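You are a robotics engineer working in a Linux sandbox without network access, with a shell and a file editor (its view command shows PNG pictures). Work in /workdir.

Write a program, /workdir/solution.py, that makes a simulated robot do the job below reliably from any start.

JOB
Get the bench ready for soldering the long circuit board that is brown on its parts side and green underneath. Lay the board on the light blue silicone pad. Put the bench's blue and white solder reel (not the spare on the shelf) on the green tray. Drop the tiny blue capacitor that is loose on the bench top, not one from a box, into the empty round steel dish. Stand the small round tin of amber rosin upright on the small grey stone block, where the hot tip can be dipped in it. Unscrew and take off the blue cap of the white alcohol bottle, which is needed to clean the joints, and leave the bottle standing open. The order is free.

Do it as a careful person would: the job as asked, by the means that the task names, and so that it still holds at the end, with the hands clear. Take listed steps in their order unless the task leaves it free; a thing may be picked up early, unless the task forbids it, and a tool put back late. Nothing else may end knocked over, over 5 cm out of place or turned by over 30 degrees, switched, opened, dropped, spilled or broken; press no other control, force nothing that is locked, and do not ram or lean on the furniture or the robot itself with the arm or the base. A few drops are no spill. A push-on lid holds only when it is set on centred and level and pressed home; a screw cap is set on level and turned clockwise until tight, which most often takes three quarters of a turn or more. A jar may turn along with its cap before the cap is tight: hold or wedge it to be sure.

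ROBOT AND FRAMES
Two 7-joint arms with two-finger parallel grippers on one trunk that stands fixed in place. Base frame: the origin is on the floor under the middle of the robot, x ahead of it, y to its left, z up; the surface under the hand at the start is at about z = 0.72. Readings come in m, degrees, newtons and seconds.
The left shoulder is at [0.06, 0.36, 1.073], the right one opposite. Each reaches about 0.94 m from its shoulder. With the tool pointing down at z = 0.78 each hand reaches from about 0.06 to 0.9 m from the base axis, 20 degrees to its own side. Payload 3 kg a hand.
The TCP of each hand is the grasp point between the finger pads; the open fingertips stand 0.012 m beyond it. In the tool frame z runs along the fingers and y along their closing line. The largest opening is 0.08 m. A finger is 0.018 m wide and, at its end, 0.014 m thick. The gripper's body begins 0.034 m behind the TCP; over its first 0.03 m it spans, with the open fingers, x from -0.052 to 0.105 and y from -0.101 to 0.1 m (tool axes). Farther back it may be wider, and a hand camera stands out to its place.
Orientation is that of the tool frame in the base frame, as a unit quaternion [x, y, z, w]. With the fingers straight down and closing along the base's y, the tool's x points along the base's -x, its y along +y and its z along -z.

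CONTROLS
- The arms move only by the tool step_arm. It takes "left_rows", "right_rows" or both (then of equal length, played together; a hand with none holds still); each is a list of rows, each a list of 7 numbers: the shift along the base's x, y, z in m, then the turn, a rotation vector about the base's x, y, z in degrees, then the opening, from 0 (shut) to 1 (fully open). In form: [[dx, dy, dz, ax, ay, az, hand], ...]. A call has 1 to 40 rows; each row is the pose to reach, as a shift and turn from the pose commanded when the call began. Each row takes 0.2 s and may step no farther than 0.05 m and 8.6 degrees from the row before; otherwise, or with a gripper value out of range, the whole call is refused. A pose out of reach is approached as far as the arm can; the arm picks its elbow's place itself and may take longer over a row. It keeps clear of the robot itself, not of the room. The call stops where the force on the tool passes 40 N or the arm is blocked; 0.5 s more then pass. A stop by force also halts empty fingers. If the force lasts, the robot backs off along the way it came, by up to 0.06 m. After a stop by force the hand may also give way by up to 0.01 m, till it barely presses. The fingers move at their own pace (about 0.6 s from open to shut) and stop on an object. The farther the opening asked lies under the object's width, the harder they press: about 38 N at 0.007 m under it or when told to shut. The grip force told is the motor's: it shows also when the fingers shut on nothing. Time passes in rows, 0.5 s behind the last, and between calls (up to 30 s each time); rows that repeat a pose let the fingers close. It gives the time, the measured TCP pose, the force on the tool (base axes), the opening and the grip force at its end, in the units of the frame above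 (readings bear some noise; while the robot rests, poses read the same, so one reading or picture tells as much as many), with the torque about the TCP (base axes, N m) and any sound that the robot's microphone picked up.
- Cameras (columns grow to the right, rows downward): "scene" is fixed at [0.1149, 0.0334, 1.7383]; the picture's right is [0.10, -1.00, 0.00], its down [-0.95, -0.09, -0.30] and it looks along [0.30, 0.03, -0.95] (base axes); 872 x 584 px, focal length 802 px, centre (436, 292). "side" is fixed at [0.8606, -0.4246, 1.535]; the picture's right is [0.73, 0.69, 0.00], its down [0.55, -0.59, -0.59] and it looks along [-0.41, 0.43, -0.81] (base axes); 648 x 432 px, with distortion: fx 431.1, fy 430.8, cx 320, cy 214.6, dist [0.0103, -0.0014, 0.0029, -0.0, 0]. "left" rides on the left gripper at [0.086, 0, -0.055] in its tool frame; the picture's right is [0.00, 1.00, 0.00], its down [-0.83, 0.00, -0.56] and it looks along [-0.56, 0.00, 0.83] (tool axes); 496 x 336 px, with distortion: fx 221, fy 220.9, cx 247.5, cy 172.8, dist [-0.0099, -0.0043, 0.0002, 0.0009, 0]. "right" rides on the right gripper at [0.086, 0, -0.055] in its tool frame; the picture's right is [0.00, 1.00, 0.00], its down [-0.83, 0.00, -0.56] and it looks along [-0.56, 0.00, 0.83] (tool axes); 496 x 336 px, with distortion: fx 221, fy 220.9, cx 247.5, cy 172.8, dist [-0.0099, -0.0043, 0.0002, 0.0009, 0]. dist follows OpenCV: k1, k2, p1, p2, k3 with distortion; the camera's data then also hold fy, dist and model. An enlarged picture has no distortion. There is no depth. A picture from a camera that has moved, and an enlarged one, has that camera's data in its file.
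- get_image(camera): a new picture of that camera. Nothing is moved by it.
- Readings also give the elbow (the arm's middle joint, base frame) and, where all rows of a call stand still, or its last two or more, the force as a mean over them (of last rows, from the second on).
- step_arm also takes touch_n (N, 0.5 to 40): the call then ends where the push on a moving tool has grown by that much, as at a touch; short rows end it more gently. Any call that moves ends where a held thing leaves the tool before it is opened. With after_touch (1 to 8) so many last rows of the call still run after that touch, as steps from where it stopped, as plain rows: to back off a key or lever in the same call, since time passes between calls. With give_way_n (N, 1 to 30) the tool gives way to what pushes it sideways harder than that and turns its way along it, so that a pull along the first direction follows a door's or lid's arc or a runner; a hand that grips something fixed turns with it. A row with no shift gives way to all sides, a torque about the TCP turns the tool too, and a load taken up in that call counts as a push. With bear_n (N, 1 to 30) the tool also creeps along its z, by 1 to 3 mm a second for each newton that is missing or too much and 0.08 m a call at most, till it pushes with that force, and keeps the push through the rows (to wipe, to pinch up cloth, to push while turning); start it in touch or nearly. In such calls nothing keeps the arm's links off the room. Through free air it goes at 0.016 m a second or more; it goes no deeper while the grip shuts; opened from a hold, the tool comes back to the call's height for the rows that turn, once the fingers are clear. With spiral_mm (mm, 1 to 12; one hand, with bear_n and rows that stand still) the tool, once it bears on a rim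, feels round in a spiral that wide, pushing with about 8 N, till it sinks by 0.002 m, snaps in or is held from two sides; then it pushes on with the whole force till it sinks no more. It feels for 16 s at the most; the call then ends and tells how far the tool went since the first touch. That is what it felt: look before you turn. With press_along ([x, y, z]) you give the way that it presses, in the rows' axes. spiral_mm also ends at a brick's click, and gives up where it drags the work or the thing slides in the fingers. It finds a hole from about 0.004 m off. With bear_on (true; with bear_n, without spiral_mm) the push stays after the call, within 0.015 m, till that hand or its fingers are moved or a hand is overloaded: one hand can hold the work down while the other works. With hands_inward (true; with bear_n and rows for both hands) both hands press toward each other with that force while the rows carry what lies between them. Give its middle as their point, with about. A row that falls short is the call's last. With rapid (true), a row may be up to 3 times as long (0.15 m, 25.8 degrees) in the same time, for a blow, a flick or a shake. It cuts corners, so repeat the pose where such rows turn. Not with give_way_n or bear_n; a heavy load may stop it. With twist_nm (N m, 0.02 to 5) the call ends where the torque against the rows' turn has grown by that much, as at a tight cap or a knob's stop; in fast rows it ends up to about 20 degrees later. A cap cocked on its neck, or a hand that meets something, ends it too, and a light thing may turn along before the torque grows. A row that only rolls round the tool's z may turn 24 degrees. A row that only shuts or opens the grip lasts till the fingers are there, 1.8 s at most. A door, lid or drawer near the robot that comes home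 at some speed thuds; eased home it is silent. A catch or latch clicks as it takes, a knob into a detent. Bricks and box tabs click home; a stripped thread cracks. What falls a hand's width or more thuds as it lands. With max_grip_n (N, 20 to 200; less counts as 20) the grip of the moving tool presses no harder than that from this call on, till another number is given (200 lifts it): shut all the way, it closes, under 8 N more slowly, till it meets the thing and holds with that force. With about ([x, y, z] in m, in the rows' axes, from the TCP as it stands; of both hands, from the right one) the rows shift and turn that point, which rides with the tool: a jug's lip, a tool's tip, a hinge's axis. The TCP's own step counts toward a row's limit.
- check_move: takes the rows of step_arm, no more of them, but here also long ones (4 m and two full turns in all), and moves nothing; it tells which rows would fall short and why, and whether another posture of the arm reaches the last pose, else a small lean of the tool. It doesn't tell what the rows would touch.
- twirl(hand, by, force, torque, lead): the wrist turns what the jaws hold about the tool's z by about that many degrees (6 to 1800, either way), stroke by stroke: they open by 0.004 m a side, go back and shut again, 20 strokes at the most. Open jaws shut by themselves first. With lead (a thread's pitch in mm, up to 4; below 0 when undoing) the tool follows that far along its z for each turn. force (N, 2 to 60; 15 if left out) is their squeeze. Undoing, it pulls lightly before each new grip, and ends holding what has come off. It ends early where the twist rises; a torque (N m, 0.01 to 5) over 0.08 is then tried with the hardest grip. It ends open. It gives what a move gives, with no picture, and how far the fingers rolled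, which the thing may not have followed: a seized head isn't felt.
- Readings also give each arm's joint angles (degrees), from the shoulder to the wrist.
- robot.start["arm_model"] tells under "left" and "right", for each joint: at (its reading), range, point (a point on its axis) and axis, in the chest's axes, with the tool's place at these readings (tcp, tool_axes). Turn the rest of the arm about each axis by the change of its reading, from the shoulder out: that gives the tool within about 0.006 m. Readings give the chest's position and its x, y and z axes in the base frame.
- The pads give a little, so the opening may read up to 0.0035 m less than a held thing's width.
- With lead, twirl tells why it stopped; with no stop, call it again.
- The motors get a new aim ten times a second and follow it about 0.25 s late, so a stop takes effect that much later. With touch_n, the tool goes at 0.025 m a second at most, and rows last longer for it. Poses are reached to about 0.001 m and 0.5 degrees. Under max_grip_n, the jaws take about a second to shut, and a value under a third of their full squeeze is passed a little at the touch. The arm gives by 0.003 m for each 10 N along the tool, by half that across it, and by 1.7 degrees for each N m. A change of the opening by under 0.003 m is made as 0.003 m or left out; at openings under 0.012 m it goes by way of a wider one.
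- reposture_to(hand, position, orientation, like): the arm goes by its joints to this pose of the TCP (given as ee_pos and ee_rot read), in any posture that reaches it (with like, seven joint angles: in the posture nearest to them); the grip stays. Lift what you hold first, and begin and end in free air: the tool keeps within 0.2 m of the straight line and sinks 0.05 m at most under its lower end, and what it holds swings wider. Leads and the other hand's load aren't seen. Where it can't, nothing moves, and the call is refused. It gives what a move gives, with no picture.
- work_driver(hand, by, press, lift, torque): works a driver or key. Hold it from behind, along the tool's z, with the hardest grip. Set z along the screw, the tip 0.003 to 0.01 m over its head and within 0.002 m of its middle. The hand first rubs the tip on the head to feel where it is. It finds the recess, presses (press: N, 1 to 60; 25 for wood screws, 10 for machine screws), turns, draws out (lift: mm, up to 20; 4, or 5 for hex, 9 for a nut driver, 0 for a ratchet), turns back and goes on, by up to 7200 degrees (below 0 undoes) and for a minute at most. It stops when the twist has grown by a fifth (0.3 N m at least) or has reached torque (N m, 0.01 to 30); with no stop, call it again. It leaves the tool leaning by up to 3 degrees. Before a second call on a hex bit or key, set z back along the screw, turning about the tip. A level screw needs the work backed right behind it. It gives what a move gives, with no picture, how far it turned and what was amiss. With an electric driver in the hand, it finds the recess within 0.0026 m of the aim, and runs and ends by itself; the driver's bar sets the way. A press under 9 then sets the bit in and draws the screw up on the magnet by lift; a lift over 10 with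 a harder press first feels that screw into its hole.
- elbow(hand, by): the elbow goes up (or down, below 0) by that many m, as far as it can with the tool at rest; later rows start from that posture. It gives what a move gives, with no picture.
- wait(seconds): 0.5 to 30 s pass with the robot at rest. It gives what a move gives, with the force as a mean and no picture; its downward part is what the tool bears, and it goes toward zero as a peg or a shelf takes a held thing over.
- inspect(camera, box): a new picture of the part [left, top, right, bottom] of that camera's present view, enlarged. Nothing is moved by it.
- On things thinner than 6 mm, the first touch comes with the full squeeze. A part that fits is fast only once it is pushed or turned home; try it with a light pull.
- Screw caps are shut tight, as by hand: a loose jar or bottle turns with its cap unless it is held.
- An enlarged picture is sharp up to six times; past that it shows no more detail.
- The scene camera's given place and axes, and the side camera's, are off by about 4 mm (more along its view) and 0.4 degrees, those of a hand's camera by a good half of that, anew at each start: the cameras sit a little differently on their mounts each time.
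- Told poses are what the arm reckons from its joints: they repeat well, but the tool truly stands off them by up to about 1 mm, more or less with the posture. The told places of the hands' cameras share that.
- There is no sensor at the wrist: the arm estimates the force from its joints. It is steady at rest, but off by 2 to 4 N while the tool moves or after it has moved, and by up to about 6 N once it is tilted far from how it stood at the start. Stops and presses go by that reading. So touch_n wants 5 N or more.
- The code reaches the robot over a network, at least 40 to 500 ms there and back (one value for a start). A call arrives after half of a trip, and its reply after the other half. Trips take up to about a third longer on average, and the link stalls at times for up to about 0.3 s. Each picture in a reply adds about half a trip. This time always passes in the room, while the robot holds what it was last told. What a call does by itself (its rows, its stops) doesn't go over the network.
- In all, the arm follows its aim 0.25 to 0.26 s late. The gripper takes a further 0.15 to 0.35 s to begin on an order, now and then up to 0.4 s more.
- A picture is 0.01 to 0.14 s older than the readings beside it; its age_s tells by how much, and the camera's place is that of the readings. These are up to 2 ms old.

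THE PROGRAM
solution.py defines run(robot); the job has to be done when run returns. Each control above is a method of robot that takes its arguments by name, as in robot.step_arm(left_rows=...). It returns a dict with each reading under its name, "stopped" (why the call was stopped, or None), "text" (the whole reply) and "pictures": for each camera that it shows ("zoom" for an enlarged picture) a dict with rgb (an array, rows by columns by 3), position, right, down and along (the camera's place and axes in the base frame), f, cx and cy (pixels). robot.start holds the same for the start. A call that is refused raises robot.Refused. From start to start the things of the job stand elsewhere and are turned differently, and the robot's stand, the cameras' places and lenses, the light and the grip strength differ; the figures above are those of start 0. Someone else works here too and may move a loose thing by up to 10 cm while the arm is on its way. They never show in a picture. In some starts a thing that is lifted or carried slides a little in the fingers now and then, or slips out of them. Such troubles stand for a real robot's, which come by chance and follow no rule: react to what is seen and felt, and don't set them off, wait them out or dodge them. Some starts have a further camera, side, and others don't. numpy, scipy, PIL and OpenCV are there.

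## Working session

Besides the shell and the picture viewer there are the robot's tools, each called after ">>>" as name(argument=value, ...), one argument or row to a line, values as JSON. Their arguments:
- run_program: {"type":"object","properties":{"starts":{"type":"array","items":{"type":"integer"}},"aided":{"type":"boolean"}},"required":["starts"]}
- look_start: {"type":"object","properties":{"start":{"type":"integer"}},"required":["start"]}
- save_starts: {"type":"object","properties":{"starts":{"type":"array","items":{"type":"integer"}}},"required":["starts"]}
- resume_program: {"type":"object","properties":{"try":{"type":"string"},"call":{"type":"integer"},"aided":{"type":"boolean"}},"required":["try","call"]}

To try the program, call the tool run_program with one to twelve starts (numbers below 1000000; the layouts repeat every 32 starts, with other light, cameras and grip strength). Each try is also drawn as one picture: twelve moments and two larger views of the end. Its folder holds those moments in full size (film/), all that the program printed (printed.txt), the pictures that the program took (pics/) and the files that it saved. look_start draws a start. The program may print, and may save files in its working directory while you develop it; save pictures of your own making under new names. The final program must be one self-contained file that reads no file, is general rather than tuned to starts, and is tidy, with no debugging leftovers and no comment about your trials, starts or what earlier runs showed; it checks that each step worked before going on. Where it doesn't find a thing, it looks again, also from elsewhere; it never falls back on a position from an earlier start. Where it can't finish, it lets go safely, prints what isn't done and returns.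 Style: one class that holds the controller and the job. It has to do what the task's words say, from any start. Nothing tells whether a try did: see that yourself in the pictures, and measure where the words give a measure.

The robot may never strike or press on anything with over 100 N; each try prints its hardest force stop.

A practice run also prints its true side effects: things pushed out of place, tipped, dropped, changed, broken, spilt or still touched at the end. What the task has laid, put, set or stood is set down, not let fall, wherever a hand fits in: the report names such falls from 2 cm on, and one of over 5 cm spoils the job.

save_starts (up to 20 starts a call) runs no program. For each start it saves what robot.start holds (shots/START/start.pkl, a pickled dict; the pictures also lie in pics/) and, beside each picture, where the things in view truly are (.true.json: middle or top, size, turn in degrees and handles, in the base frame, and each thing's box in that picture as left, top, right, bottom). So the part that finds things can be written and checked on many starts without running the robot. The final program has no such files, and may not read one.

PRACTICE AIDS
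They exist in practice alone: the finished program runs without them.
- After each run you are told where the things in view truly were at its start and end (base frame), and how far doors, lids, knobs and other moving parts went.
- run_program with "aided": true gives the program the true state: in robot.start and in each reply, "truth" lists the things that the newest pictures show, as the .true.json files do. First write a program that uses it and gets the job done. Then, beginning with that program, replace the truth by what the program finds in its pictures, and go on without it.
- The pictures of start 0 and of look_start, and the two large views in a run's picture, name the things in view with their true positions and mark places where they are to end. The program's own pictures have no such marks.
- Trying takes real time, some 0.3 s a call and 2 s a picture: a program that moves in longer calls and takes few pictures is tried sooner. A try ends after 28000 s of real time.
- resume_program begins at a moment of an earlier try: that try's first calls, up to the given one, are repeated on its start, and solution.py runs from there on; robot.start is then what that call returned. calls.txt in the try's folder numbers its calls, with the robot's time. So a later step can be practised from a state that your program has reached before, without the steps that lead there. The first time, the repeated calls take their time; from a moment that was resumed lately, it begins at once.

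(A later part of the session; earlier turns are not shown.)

View /workdir/view/a.png

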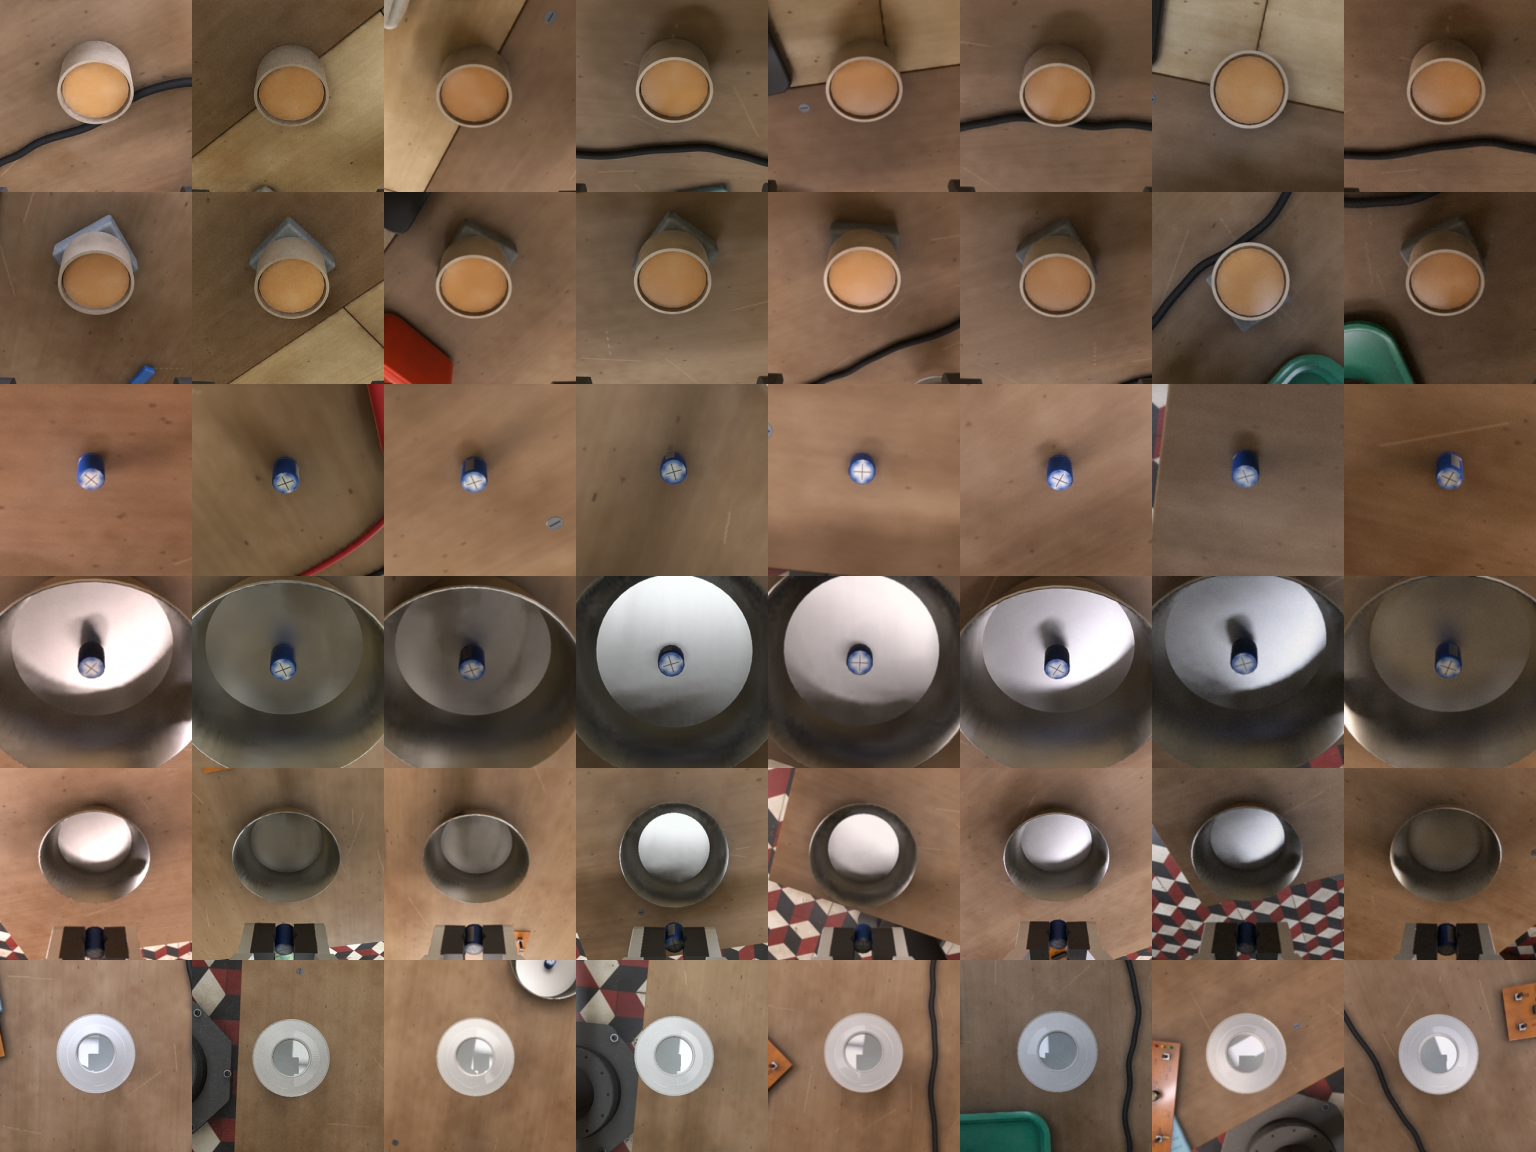

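```bash
cd /workdir && ls -la . dev runs | head -120 && wc -l dev/p*.py && cat dev/p1_head.py
```

```text
.:
total 36
drwxr-xr-x  8 agent agent 4096 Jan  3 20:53 .
drwxr-xr-x 22 root  root  4096 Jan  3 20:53 ..
drwxr-xr-x  4 agent agent 4096 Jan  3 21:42 dev
drwxr-xr-x  2 agent agent 4096 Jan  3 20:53 pics
drwxr-xr-x 23 agent agent 4096 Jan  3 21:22 runs
drwxr-xr-x 42 agent agent 4096 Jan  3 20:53 shots
-rw-r--r--  1 agent agent  108 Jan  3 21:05 solution.py
drwxr-xr-x  3 agent agent 4096 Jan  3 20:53 start0
drwxr-xr-x  2 agent agent 4096 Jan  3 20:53 view

dev:
total 3144
drwxr-xr-x 4 agent agent    4096 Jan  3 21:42 .
drwxr-xr-x 8 agent agent    4096 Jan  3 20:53 ..
drwxr-xr-x 2 agent agent    4096 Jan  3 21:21 __pycache__
-rw-r--r-- 1 agent agent    2567 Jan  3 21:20 aided.py
-rw-r--r-- 1 agent agent    4055 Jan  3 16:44 base.py
-rw-r--r-- 1 agent agent    2265 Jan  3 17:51 bik.py
-rw-r--r-- 1 agent agent      72 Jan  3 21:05 build.sh
-rw-r--r-- 1 agent agent    1184 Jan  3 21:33 c1.py
-rw-r--r-- 1 agent agent    1672 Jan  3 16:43 cl1.py
-rw-r--r-- 1 agent agent     845 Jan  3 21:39 cov.py
-rw-r--r-- 1 agent agent    1141 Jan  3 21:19 cs.py
-rw-r--r-- 1 agent agent     296 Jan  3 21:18 data.py
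-rw-r--r-- 1 agent agent    1042 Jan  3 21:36 e2.py
-rw-r--r-- 1 agent agent     760 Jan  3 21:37 e3.py
-rw-r--r-- 1 agent agent    1777 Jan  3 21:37 e4.py
-rw-r--r-- 1 agent agent    1641 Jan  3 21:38 e5.py
-rw-r--r-- 1 agent agent 2958974 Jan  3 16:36 hand.pkl
-rw-r--r-- 1 agent agent    1111 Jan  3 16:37 handview.py
-rw-r--r-- 1 agent agent    1254 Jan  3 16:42 ik1.py
-rw-r--r-- 1 agent agent     749 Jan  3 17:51 ik2.py
-rw-r--r-- 1 agent agent   56604 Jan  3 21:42 job.py
-rwxr-xr-x 1 agent agent     325 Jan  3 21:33 lg
-rw-r--r-- 1 agent agent    2142 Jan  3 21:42 off.py
drwxr-xr-x 2 agent agent    4096 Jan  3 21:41 old
-rw-r--r-- 1 agent agent     667 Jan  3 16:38 ortho.py
-rw-r--r-- 1 agent agent   10254 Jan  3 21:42 p1_head.py
-rw-r--r-- 1 agent agent   14622 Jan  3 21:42 p2_ctrl.py
-rw-r--r-- 1 agent agent   12940 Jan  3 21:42 p3_see.py
-rw-r--r-- 1 agent agent   18788 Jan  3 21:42 p4_job.py
-rw-r--r-- 1 agent agent    2639 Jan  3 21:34 prep.py
-rw-r--r-- 1 agent agent    2237 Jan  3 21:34 see0.py
-rw-r--r-- 1 agent agent    5921 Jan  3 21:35 see1.py
-rw-r--r-- 1 agent agent     688 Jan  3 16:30 sheet.py
-rw-r--r-- 1 agent agent    2346 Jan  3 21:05 spy.py
-rw-r--r-- 1 agent agent     598 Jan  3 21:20 t1.py
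-rw-r--r-- 1 agent agent     238 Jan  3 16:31 tr.py
-rw-r--r-- 1 agent agent     836 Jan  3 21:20 v1.py
-rw-r--r-- 1 agent agent     339 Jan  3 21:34 v2.py

runs:
total 92
drwxr-xr-x 23 agent agent 4096 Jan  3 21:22 .
drwxr-xr-x  8 agent agent 4096 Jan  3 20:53 ..
drwxr-xr-x  2 agent agent 4096 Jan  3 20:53 003_start8
drwxr-xr-x  2 agent agent 4096 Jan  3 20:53 004_start8
drwxr-xr-x  2 agent agent 4096 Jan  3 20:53 005_start8
drwxr-xr-x  2 agent agent 4096 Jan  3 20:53 006_start8
drwxr-xr-x  4 agent agent 4096 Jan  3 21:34 007_start11
drwxr-xr-x  4 agent agent 4096 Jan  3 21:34 008_start0
drwxr-xr-x  4 agent agent 4096 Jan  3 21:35 008_start1
drwxr-xr-x  4 agent agent 4096 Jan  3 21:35 008_start2
drwxr-xr-x  4 agent agent 4096 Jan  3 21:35 008_start3
drwxr-xr-x  4 agent agent 4096 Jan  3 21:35 008_start4
drwxr-xr-x  4 agent agent 4096 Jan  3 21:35 008_start5
drwxr-xr-x  4 agent agent 4096 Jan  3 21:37 009_start102
drwxr-xr-x  4 agent agent 4096 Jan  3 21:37 009_start103
drwxr-xr-x  4 agent agent 4096 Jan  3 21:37 009_start105
drwxr-xr-x  4 agent agent 4096 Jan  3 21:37 009_start106
drwxr-xr-x  4 agent agent 4096 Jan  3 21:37 009_start108
drwxr-xr-x  4 agent agent 4096 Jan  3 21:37 009_start109
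drwxr-xr-x  4 agent agent 4096 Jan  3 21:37 009_start110
drwxr-xr-x  4 agent agent 4096 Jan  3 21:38 009_start111
drwxr-xr-x  4 agent agent 4096 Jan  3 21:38 009_start112
drwxr-xr-x  4 agent agent 4096 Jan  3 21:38 009_start113
  243 dev/p1_head.py
  275 dev/p2_ctrl.py
  210 dev/p3_see.py
  331 dev/p4_job.py
   38 dev/prep.py
 1097 total
"""Gets the bench ready for soldering: four things are put in place and the alcohol bottle is opened.

Lengths are in metres and angles in degrees. A tool pose is the array [x, y, z, heading, tilt]: the heading
is the way the hand's camera looks, and the tilt raises the camera's side from fingers-down to level.
A thing is known by its middle (xy), its turn (yaw) and the height of its foot over the bench.
"""
from itertools import product
from types import SimpleNamespace

import cv2
import numpy as np
from scipy import ndimage
from scipy.optimize import least_squares
from scipy.spatial.transform import Rotation

SIDES = {"left": 1, "right": -1}
OTHER = {"left": "right", "right": "left"}
FULL_OPENING = 0.08
CAMERA_PLACE = np.array([0.086, 0.0, -0.055])
CAMERA_AXES = np.array([[0.0, 1.0, 0.0], [-0.827, 0.0, -0.562], [-0.562, 0.0, 0.827]])

BENCH = 0.72
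CRUISE = 1.0
HOVER = 0.085
LOADED_HOVER = 0.048
HEADINGS = np.arange(-180.0, 180.0, 15.0)
ATTEMPTS = 6

# The middle and the half sizes of the part of the bench that the hands reach.
WORKSPACE = ((0.62, 0.0), (0.38, 0.58))

# Poses of the left hand, mirrored for the right one: out of the way, and for looking over the bench.
PARK = (0.33, 0.60, 1.10, 0, 0)
STATIONS = [(0.60, 0.29, 1.14, -90, 0), (0.72, 0.24, 1.14, 0, 5), (0.48, 0.12, 1.12, 0, 20), (0.54, 0.28, 1.14, 75, 5)]

# Half sizes (one number for a round thing) and heights.
SHAPES = {
    "reel": ((0.0225,), 0.020),
    "tray": ((0.083, 0.062), 0.015),
    "tin": ((0.020,), 0.024),
    "block": ((0.020, 0.018), 0.014),
    "capacitor": ((0.005,), 0.0115),
    "dish": ((0.040,), 0.033),
    "board": ((0.088, 0.025), 0.016),
    "pad": ((0.045, 0.031), 0.008),
    "bottle": ((0.026,), 0.125),
    "cap": ((0.015,), 0.014),
}

# For each thing to carry: where it goes, how high it rests there and how far off the middle it may be.
GOALS = {
    "reel": SimpleNamespace(name="tray", rest=0.002, leeway=0.028),
    "tin": SimpleNamespace(name="block", rest=0.014, leeway=0.007),
    "capacitor": SimpleNamespace(name="dish", rest=0.005, leeway=0.030),
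    "board": SimpleNamespace(name="pad", rest=0.008, leeway=0.018),
}

# How far over a thing's foot the fingertips end, how much higher they may be stopped and still hold it,
# and the openings before the grip and at the release.
GRIPS = {
    "reel": SimpleNamespace(tips=0.002, slack=0.006, before=0.060, after=0.058),
    "tin": SimpleNamespace(tips=0.004, slack=0.007, before=0.055, after=0.052),
    "capacitor": SimpleNamespace(tips=0.002, slack=0.003, before=0.024, after=0.018),
    "board": SimpleNamespace(tips=0.0, slack=0.0025, before=0.062, after=0.060),
    "cap": SimpleNamespace(tips=0.0, slack=0.003, before=0.046, after=0.042),
}

# The bottle is held from the side while the other hand, leaning away from the holder, turns the cap.
CAP_SEAT = 0.111
CAP_ALONG = -0.0035
HOLD_HEIGHT = 0.065
HOLD_TILT = 85.0
STAND_OFF = 0.06
TURN_TILT = 30.0
HALF_STROKE = 40.0

# A colour is one or more boxes in three tones, given by their ends: red over blue, green over both, and
# brightness. The tones are logarithms, in a picture that is balanced so that the bench has WOOD's colour.
WOOD = np.array([130, 102, 78])
COLOURS = {
    "wood": [(0.30, 0.75, -0.07, 0.10, -0.75, 0.6)],
    "green": [(-1.3, -0.2, 0.22, 1.0, -1.0, 0.3)],
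    "light blue": [(-0.46, -0.11, -0.01, 0.14, -0.25, 0.9)],
    "brown": [(0.8, 2.3, -0.12, 0.42, -0.6, 0.6), (0.08, 0.9, -0.12, 0.03, 0.2, 0.9)],
    "label": [(-1.0, 0.14, -0.1, 0.5, -0.15, 0.9)],
    "cyan": [(-1.2, -0.15, 0.08, 0.6, -0.3, 0.9)],
    "steel": [(-0.1, 0.33, -0.08, 0.09, -1.6, 0.9)],
    "amber": [(0.55, 1.1, -0.02, 0.14, 0.2, 0.9), (0.66, 1.1, 0.0, 0.14, -0.15, 0.9), (0.2, 0.7, -0.02, 0.1, 0.35, 0.9)],
    "grey": [(-0.1, 0.22, -0.07, 0.07, -0.6, 0.28)],
    "navy": [(-1.6, -0.12, -0.3, 0.04, -1.5, 0.3)],
    "silver": [(-0.6, 0.18, -0.14, 0.07, -0.4, 0.9)],
    "blue": [(-1.3, -0.45, -0.14, 0.1, -0.3, 0.7)],
    "white": [(-0.14, 0.22, -0.08, 0.08, -0.15, 0.9)],
}

# A thing seen from above: the height of its face, its edges, and bands (colour, from, to, the share of the
# band that has this colour). Edges and bands are placed by their distance outside the thing's outline.
LOOKS = {
    "reel": (0.020, [0, -0.0135], [("not label", -1, -0.015, 1), ("label", -0.012, -0.002, 1),
                                   ("not label", 0.001, 0.008, 1)]),
    "tray": (0.015, [0], [("green", -1, -0.003, 1), ("not green", 0.004, 0.016, 1)]),
    "tin": (0.0235, [0, -0.0025], [("amber", -1, -0.005, 0.8), ("not amber", 0, 0.006, 0.9)]),
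    "block": (0.014, [0], [("grey", -1, -0.002, 1), ("wood", 0.003, 0.012, 0.9)]),
    "capacitor": (0.0115, [0], [("silver", -1, -0.0015, 1), ("navy", -0.001, 0.002, 0.12), ("ground", 0.006, 0.014, 1)]),
    "dish": (0.033, [0], [("steel", -1, -0.002, 0.9), ("wood", 0.002, 0.012, 0.9)]),
    "board": (0.003, [0], [("brown", -1, -0.001, 0.8), ("not brown", 0.002, 0.012, 1)]),
    "pad": (0.008, [0], [("light blue", -1, -0.002, 1), ("not light blue", 0.003, 0.012, 1)]),
    "bottle": (0.097, [0], [("white", -0.01, -0.001, 0.9), ("not white", 0.002, 0.01, 0.7)]),
    "cap": (0.014, [0], [("blue", -1, -0.001, 1), ("not blue", 0.002, 0.008, 1)]),
}


def axes(poses):
    """The tool's rotation matrices at these poses."""
    poses = np.asarray(poses, float)
    angles = (poses[..., 3:] + [0, 180]).reshape(-1, 2)
    return Rotation.from_euler("ZY", angles, degrees=True).as_matrix().reshape(poses.shape[:-1] + (3, 3))


def posed(xy, z, heading, tilt):
    xy = np.asarray(xy, float)
    return np.stack(np.broadcast_arrays(xy[..., 0], xy[..., 1], z, heading, tilt), -1)


def mirrored(pose, arm):
    return np.array(pose, float) * [1, SIDES[arm], 1, SIDES[arm], 1]


def raised(poses, by):
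    return poses + np.array([0, 0, by, 0, 0])


def at_height(poses, z):
    return raised(poses * [1, 1, 0, 1, 1], z)


def backed(poses, by):
    """The poses drawn back along the fingers."""
    out = np.array(poses, float)
    out[..., :3] -= by * axes(poses)[..., 2]
    return out


def grasp_pose(name, xy, foot, heading, tilt, along):
    """Where the tool stands to hold a thing `along` from its middle. A tilted tool holds it far out between
    the pads, which adds to the reach."""
    lean = np.radians(tilt)
    height = BENCH + foot + GRIPS[name].tips + 0.009 * np.sin(lean) + 0.012 * np.cos(lean)
    return posed(xy + (along + 0.01 * np.sin(lean)) * direction(heading), height, heading, tilt)


def legs(start, waypoints, pace):
    """Poses along straight legs through the waypoints, one for each row."""
    poses = [start]
    for waypoint in waypoints:
        change = waypoint - poses[-1]
        count = max(np.linalg.norm(change[:3]) / pace, np.linalg.norm(change[3:]) / 7.5, 1)
        poses.extend(np.linspace(poses[-1], waypoint, int(np.ceil(count)) + 1)[1:])
    return np.array(poses[1:])


def direction(angle):
    return np.stack([np.cos(np.radians(angle)), np.sin(np.radians(angle))], -1)


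def bearing(way):
    return np.degrees(np.arctan2(way[1], way[0]))


def wrapped(angle, period=360.0):
    return (angle + period / 2) % period - period / 2


def box_points(low, high, step=0.012):
    """Points on the faces of a box."""
    lines = [np.linspace(a, b, int(np.ceil((b - a) / step)) + 1) for a, b in zip(low, high)]
    points = np.stack(np.meshgrid(*lines), -1).reshape(-1, 3)
    return points[((points == low) | (points == high)).any(1)]


def outline_distance(name, thing, xy):
    """Signed level distance from the outline of a thing."""
    half = np.array(SHAPES[name][0])
    offset = xy - thing.xy
    if len(half) == 1:
        return np.linalg.norm(offset, axis=-1) - half[0]
    over = np.abs(offset @ direction([thing.yaw, thing.yaw + 90]).T) - half
    return np.linalg.norm(np.maximum(over, 0), axis=-1) + np.minimum(over.max(-1), 0)


def outline_points(name, margin=0.0):
    """Points round a thing, in its own axes."""
    half = np.array(SHAPES[name][0]) + margin
    if len(half) == 1:
        return half * direction(HEADINGS)
    corners = half * np.array([[1, 1], [-1, 1], [-1, -1], [1, -1]])
    return np.linspace(corners, np.roll(corners, 1, 0), 12, endpoint=False).reshape(-1, 2)


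def level_grid(centre, half, cell):
    """A level grid of square cells; its rows run along x and its columns along y."""
    count = np.ceil(np.broadcast_to(half, 2) / cell).astype(int)
    return SimpleNamespace(origin=np.asarray(centre) - count * cell, cell=cell, shape=tuple(2 * count + 1))


def cell_centres(grid):
    return grid.origin + grid.cell * np.moveaxis(np.indices(grid.shape), 0, -1)


def signed_distance(mask, grid):
    """A function that gives the distance of level points from the marked cells, below zero within them."""
    distance = grid.cell * (ndimage.distance_transform_edt(~mask) - ndimage.distance_transform_edt(mask))
    return lambda xy: ndimage.map_coordinates(
        distance, np.moveaxis((xy - grid.origin) / grid.cell, -1, 0), order=1, mode="nearest")


def colour_share(picture, colour):
    """How far, from 0 to 1, each pixel of a balanced picture has the colour."""
    if colour.startswith("not "):
        return 1 - colour_share(picture, colour[4:])
    red, green, blue = np.moveaxis(picture, -1, 0)
    tones = (red - blue, green - (red + blue) / 2, np.maximum(np.maximum(red, green), blue))
    share = 0
    for box in COLOURS[colour]:
        inside = 1
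        for tone, low, high, softness in zip(tones, box[::2], box[1::2], (0.12, 0.05, 0.2)):
            inside = np.minimum(inside, 0.5 + np.minimum(tone - low, high - tone) / softness)
        share = np.maximum(share, inside)
    return share


def edge_field(picture, faint):
    """Edges as vectors at twice the angle of their normal, of length 1 where the slope is far over `faint`."""
    by_x, by_y = (cv2.Sobel(picture, -1, *order, scale=1 / 8) for order in ((0, 1), (1, 0)))
    xx, yy, xy = ((a * b) @ np.full(3, 1 / 3, np.float32) for a, b in ((by_x, by_x), (by_y, by_y), (by_x, by_y)))
    strength = xx + yy + faint ** 2
    return [(xx - yy) / strength, 2 * xy / strength]


def correlated(layer, kernel):
    return cv2.filter2D(layer, -1, kernel.astype(np.float32), borderType=cv2.BORDER_CONSTANT)
```

```bash
cd /workdir && cat dev/p2_ctrl.py
```

```text
class BenchJob:
    """The controller of both arms and the job that they do."""

    def __init__(self, robot):
        self.robot = robot
        self.reading = robot.start
        self.chain = {arm: self.read_chain(arm) for arm in SIDES}
        self.command = {arm: (self.position(arm), self.rotation(arm)) for arm in SIDES}
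        self.opening = {arm: self.width(arm) for arm in SIDES}
        self.mount = {arm: np.zeros(6) for arm in SIDES}
        self.balance = {}
        self.things = {}
        self.clutter = []
        self.bare = self.inland = None
        self.load = None
        self.failed = []
        self.missed = []
        self.surveys = 0
        self.uncapped = False

    # ---- Readings ----

    def position(self, arm):
        return np.array(self.reading[arm + "_ee_pos"])

    def rotation(self, arm):
        return Rotation.from_quat(self.reading[arm + "_ee_rot"]).as_matrix()

    def pose(self, arm, near=0.0):
        """The measured pose, with the heading counted within half a turn of `near`."""
        frame = self.rotation(arm)
        heading = bearing([frame[1, 1], -frame[0, 1]])
        return np.array([*self.position(arm), near + wrapped(heading - near), bearing([-frame[2, 2], frame[2, 0]])])

    def joints(self, arm):
        return np.radians(self.reading[arm + "_joint angles"])

    def width(self, arm):
        return self.reading[arm + "_gripper_width"]

    def holds(self, arm, name):
        return -0.005 < self.width(arm) - 2 * SHAPES[name][0][-1] < 0.004

    def loaded(self):
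        """Whether the thing that was picked up is still between the fingers."""
        return self.load is not None and self.width(self.load.arm) > 0.003

    # ---- Kinematics ----

    def read_chain(self, arm):
        model = self.robot.start["arm_model"][arm]
        chest = np.array(self.robot.start["chest position"])
        axis = np.array(model["axis"])
        axis /= np.linalg.norm(axis, axis=1, keepdims=True)
        limits = np.radians(model["range"])
        limits[3, 0] = np.radians(27)  # The arm is fully stretched here.
        return SimpleNamespace(
            at=np.radians(model["at"]), limits=limits, point=model["point"] + chest, axis=axis,
            cross=np.array([np.cross(np.eye(3), a) for a in axis]), tcp=model["tcp"] + chest,
            frame=Rotation.from_matrix(np.transpose(model["tool_axes"])).as_matrix())

    def forward(self, arm, joints):
        """For rows of joint angles: the TCP, the tool's axes, and each joint's point and axis."""
        chain = self.chain[arm]
        turn, shift = np.tile(np.eye(3), (len(joints), 1, 1)), np.zeros((len(joints), 3))
        points, hinges = [], []
        for i, cross in enumerate(chain.cross):
            points.append(turn @ chain.point[i] + shift)
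            hinges.append(turn @ chain.axis[i])
            angle = (joints[:, i] - chain.at[i])[:, None, None]
            turn = turn @ (np.eye(3) + np.sin(angle) * cross + (1 - np.cos(angle)) * (cross @ cross))
            shift = points[-1] - turn @ chain.point[i]
        return turn @ chain.tcp + shift, turn @ chain.frame, np.stack(points, 1), np.stack(hinges, 1)

    def inverse(self, arm, poses, joints):
        """Joint angles for the poses, from the given ones on and without rolling the upper arm, and the ease
        of each: the degrees left to the nearest joint limit, or minus the millimetres by which it misses."""
        low, high = self.chain[arm].limits.T
        frames = axes(poses)
        for _ in range(40):
            tcp, frame, points, hinges = self.forward(arm, joints)
            twist = Rotation.from_matrix(frames @ frame.swapaxes(1, 2)).as_rotvec()
            error = np.hstack([poses[:, :3] - tcp, 0.25 * twist])
            effects = np.concatenate([np.cross(hinges, tcp[:, None] - points), 0.25 * hinges], 2)
            effects[:, 2] = 0
            normal = effects.swapaxes(1, 2) @ effects + 1e-4 * np.eye(6)
            step = (effects @ np.linalg.solve(normal, error[..., None]))[..., 0]
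            joints = np.clip(joints + step / np.maximum(1, np.abs(step).max(1, keepdims=True) / 0.4), low, high)
        missed = 1000 * np.linalg.norm(error, axis=1)
        spare = np.degrees(np.minimum(joints - low, high - joints).min(1))
        spare = np.minimum(spare, 60 + 2 * poses[:, 4] - np.degrees(np.abs(joints[:, 4])))  # No flipped wrist.
        return joints, np.where(missed < 1, spare, -missed)

    def postures(self, arm, poses):
        """The easiest elbow-up posture for each pose, and its ease."""
        chain = self.chain[arm]
        seeds = np.radians([[0, 25, 0, 115, roll, 60, spin] for roll in (-70, 0, 70) for spin in (-150, -45, 60)])
        wrist = backed(poses, 0.2)[:, :2] - chain.point[0, :2]
        joints = np.tile(seeds, (len(poses), 1))
        joints[:, 0] = np.repeat(np.arctan2(wrist[:, 1], wrist[:, 0]) * chain.axis[0, 2], len(seeds))
        joints, ease = self.inverse(arm, np.repeat(poses, len(seeds), 0), joints)
        best = ease.reshape(len(poses), -1).argmax(1) + len(seeds) * np.arange(len(poses))
        return joints[best], ease[best]

    def descents(self, arm, poses, stand_off):
        """For poses at the bench that are come to from above: the postures there and aloft, and their ease."""
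        low, ease = self.postures(arm, poses)
        aloft, ease_aloft = self.inverse(arm, at_height(backed(poses, stand_off), CRUISE), low)
        return low, aloft, np.minimum(ease, ease_aloft)

    def heading_change(self, arm, start, end):
        """How far, and which way round, the heading turns between two postures."""
        frames = self.forward(arm, np.linspace(start, end, 12))[1]
        heading = np.unwrap(np.arctan2(-frames[:, 0, 1], frames[:, 1, 1]))
        return np.degrees(heading[-1] - heading[0])

    # ---- Free space ----

    @staticmethod
    def hand_points(poses, opening):
        """Points on the fingers, the gripper's body, its camera and the wrist at each pose."""
        half = opening / 2
        finger = np.vstack([box_points([-0.009, half - 0.004, -0.006], [0.009, half + 0.014, 0.012], 0.006),
                            box_points([-0.011, half + 0.010, -0.034], [0.011, half + 0.027, -0.018])])
        wrist = [[*(0.045 * way), z] for way in direction(HEADINGS) for z in np.arange(-0.107, -0.26, -0.025)]
        points = np.vstack([
            finger, finger * [1, -1, 1], wrist,
            box_points([-0.020, -0.103, -0.112], [0.020, 0.103, -0.034], 0.016),
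            box_points([-0.053, -0.016, -0.081], [-0.028, 0.016, -0.045]),
            box_points([0.030, -0.005, -0.090], [0.077, 0.005, -0.070], 0.02),
            box_points([0.077, -0.013, -0.081], [0.110, 0.013, -0.048]),
            box_points([-0.036, 0.045, -0.150], [0.036, 0.090, -0.110], 0.025)])
        return poses[..., None, :3] + points @ axes(poses).swapaxes(-1, -2)

    @staticmethod
    def load_points(name, poses, along):
        """Points round the foot of a thing that is held at each of these poses, which share one tilt."""
        tool = grasp_pose(name, np.zeros(2), 0, 0, poses[0, 4], along)
        ahead, left = direction(poses[:, None, 3]), direction(poses[:, None, 3] + 90)
        outline = outline_points(name) - tool[:2]
        xy = poses[:, None, :2] + outline[:, :1] * ahead + outline[:, 1:] * left
        return posed(xy, poses[:, None, 2] - tool[2] + BENCH, 0, 0)[..., :3]

    def arm_balls(self, arm, joints):
        """Centres of balls of 0.055 m radius that cover the wrist, the forearm and the elbow."""
        tcp, frame, points, hinges = self.forward(arm, joints)
        wrist, forearm, across = points[:, 4], points[:, 3] - points[:, 4], hinges[:, 5]
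        balls = [wrist + share * forearm for share in (0, 0.4, 0.6, 0.8, 1)]
        balls += [wrist - 0.08 * across, wrist + 0.2 * forearm - 0.07 * across]
        return np.stack(balls + [tcp - back * frame[..., 2] for back in (0.16, 0.24)], 1)

    def arm_gap(self, joints):
        """For rows of joint angles of both arms: how far each arm stays from the other arm and its hand."""
        least = 1.0
        for arm in SIDES:
            tcp, frame = self.forward(arm, joints[arm])[:2]
            ends = np.array([[0, 0.1, -0.07], [0, -0.1, -0.07], [0.1, 0, -0.065], [0, 0.08, -0.13]])
            hand = tcp[:, None] + ends @ frame.swapaxes(1, 2)
            others = self.arm_balls(OTHER[arm], joints[OTHER[arm]])[:, None]
            for own, thickness in ((self.arm_balls(arm, joints[arm]), 0.15), (hand, 0.085)):
                least = np.minimum(least, np.linalg.norm(own[:, :, None] - others, axis=-1).min((1, 2)) - thickness)
        return least

    def gap(self, points, skip=()):
        """The least distance of each set of points from the things, the clutter and the robot's own stand."""
        xy, height = points[..., :2], points[..., 2] - BENCH
        blocks = [(outline_distance(name, thing, xy), thing.foot + SHAPES[name][1], 1.0)
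                  for name, thing in self.things.items() if name not in skip]
        blocks += [(distance(xy), top, 0.3) for distance, top in self.clutter]
        blocks.append((xy[..., 0] - 0.18, 0.04, 1.0))
        least = np.ones(points.shape[:-2])
        for beside, top, sureness in blocks:
            over = height - top
            distance = np.hypot(np.maximum(beside, 0), np.maximum(over, 0))
            least = np.minimum(least, (distance + sureness * np.minimum(np.maximum(beside, over), 0)).min(-1))
        return least

    # ---- Motion ----

    def resync(self, arm):
        self.command[arm] = (self.position(arm), self.rotation(arm))

    def play(self, arm, places, frames, **guard):
        """Plays a row for each place and orientation of the tool; False if the tool did not get through."""
        for first in range(0, len(places), 20):
            part = slice(first, first + 20)
            place, frame = self.command[arm]
            turns = Rotation.from_matrix(frames[part] @ frame.T).as_rotvec(degrees=True)
            rows = np.hstack([places[part] - place, turns])
            lead = int(max(np.linalg.norm(rows[0, :3]) / 0.049, np.linalg.norm(rows[0, 3:]) / 8.4))
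            rows = np.vstack([np.linspace(0, rows[0], lead + 2)[1:-1], rows, rows[-1:]])
            hand = np.full((len(rows), 1), min(1.0, self.opening[arm] / FULL_OPENING))
            self.reading = self.robot.step_arm(**{arm + "_rows": np.hstack([rows, hand]).tolist()}, **guard)
            place, frame = self.command[arm] = places[part][-1], frames[part][-1]
            arrived = (not self.reading["stopped"] and np.linalg.norm(self.position(arm) - place) < 0.01
                       and Rotation.from_matrix(self.rotation(arm) @ frame.T).magnitude() < np.radians(5))
            if not arrived or "out of reach" in self.reading["text"]:
                self.resync(arm)
            if not arrived:
                return False
        return True

    def move(self, arm, *waypoints, pace=0.03, **guard):
        """Takes the tool straight through the waypoints, by `pace` at most in a row."""
        poses = legs(self.pose(arm, waypoints[0][3]), waypoints, pace)
        return self.play(arm, poses[:, :3], axes(poses), **guard)

    def creep(self, arm, *waypoints):
        """A slow move that ends at a touch."""
        return self.move(arm, *waypoints, pace=0.01, touch_n=10)

    def feel_down(self, arm, pose, past=0.0):
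        """Lowers the tool gently to `past` below the pose, or to a touch. Tells how far over the pose it ends."""
        for _ in range(3):
            before = self.position(arm)[2]
            if self.move(arm, raised(pose, -past), pace=0.002, touch_n=5):
                break
            if self.position(arm)[2] < pose[2] + 0.0015 or self.position(arm)[2] > before - 0.0007:
                break
        return self.position(arm)[2] - pose[2]

    def grip(self, arm, opening):
        self.opening[arm] = opening
        row = [0, 0, 0, 0, 0, 0, opening / FULL_OPENING]
        self.reading = self.robot.step_arm(**{arm + "_rows": [row] * 3})
        if self.reading["stopped"]:
            self.resync(arm)

    def rise(self, arm):
        """Lifts the hand over everything on the bench."""
        if self.position(arm)[2] < CRUISE - 0.03:
            self.move(arm, at_height(self.pose(arm), CRUISE), pace=0.04)

    def sweep(self, arm, joints):
        """Takes the hand the way it goes when all joints turn evenly, if that keeps clear of the other arm."""
        way = np.linspace(self.joints(arm), joints, 600)
        if self.arm_gap({arm: way[60::20], OTHER[arm]: self.joints(OTHER[arm])[None]}).min() < 0:
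            return False
        places, frames = self.forward(arm, way)[:2]
        places[:, 2] = np.maximum(places[:, 2], min(places[0, 2], places[-1, 2]))
        turns = np.degrees(Rotation.from_matrix(frames[1:] @ frames[:-1].swapaxes(1, 2)).magnitude())
        rows = np.cumsum(np.maximum(np.linalg.norm(np.diff(places, axis=0), axis=1) / 0.03, turns / 7))
        keep = np.append(np.searchsorted(rows, np.arange(1, rows[-1])), -1)
        return self.play(arm, places[keep], frames[keep])

    def swing(self, arm, pose, joints=None):
        """Takes the empty hand to a pose high over the bench; False unless the arm ends in the posture meant."""
        self.rise(arm)
        if joints is None:
            joints = self.postures(arm, pose[None])[0][0]
        try:
            self.reading = self.robot.reposture_to(
                hand=arm, position=pose[:3].tolist(), like=np.degrees(joints).tolist(),
                orientation=Rotation.from_matrix(axes(pose)).as_quat().tolist())
            self.resync(arm)
            arrived = not self.reading["stopped"]
        except self.robot.Refused:
            arrived = self.sweep(arm, joints)
        balls = self.arm_balls(arm, np.array([joints, self.joints(arm)]))
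        return arrived and np.abs(balls[0] - balls[1]).max() < 0.12 and abs(joints[6] - self.joints(arm)[6]) < 1.5

    def parked(self, arm):
        return np.linalg.norm(self.position(arm) - mirrored(PARK, arm)[:3]) < 0.03

    def park(self, arm):
        if not self.parked(arm):
            self.swing(arm, mirrored(PARK, arm))
        return self.parked(arm)

    def approach(self, arm, pose, joints):
        """Brings the empty hand down to a pose from above, slowly from the height of the tallest thing on."""
        careful = at_height(pose, max(pose[2], BENCH + 0.135))
        return (self.swing(arm, at_height(pose, CRUISE), joints) and self.move(arm, careful)
                and (careful[2] == pose[2] or self.creep(arm, pose)))
```

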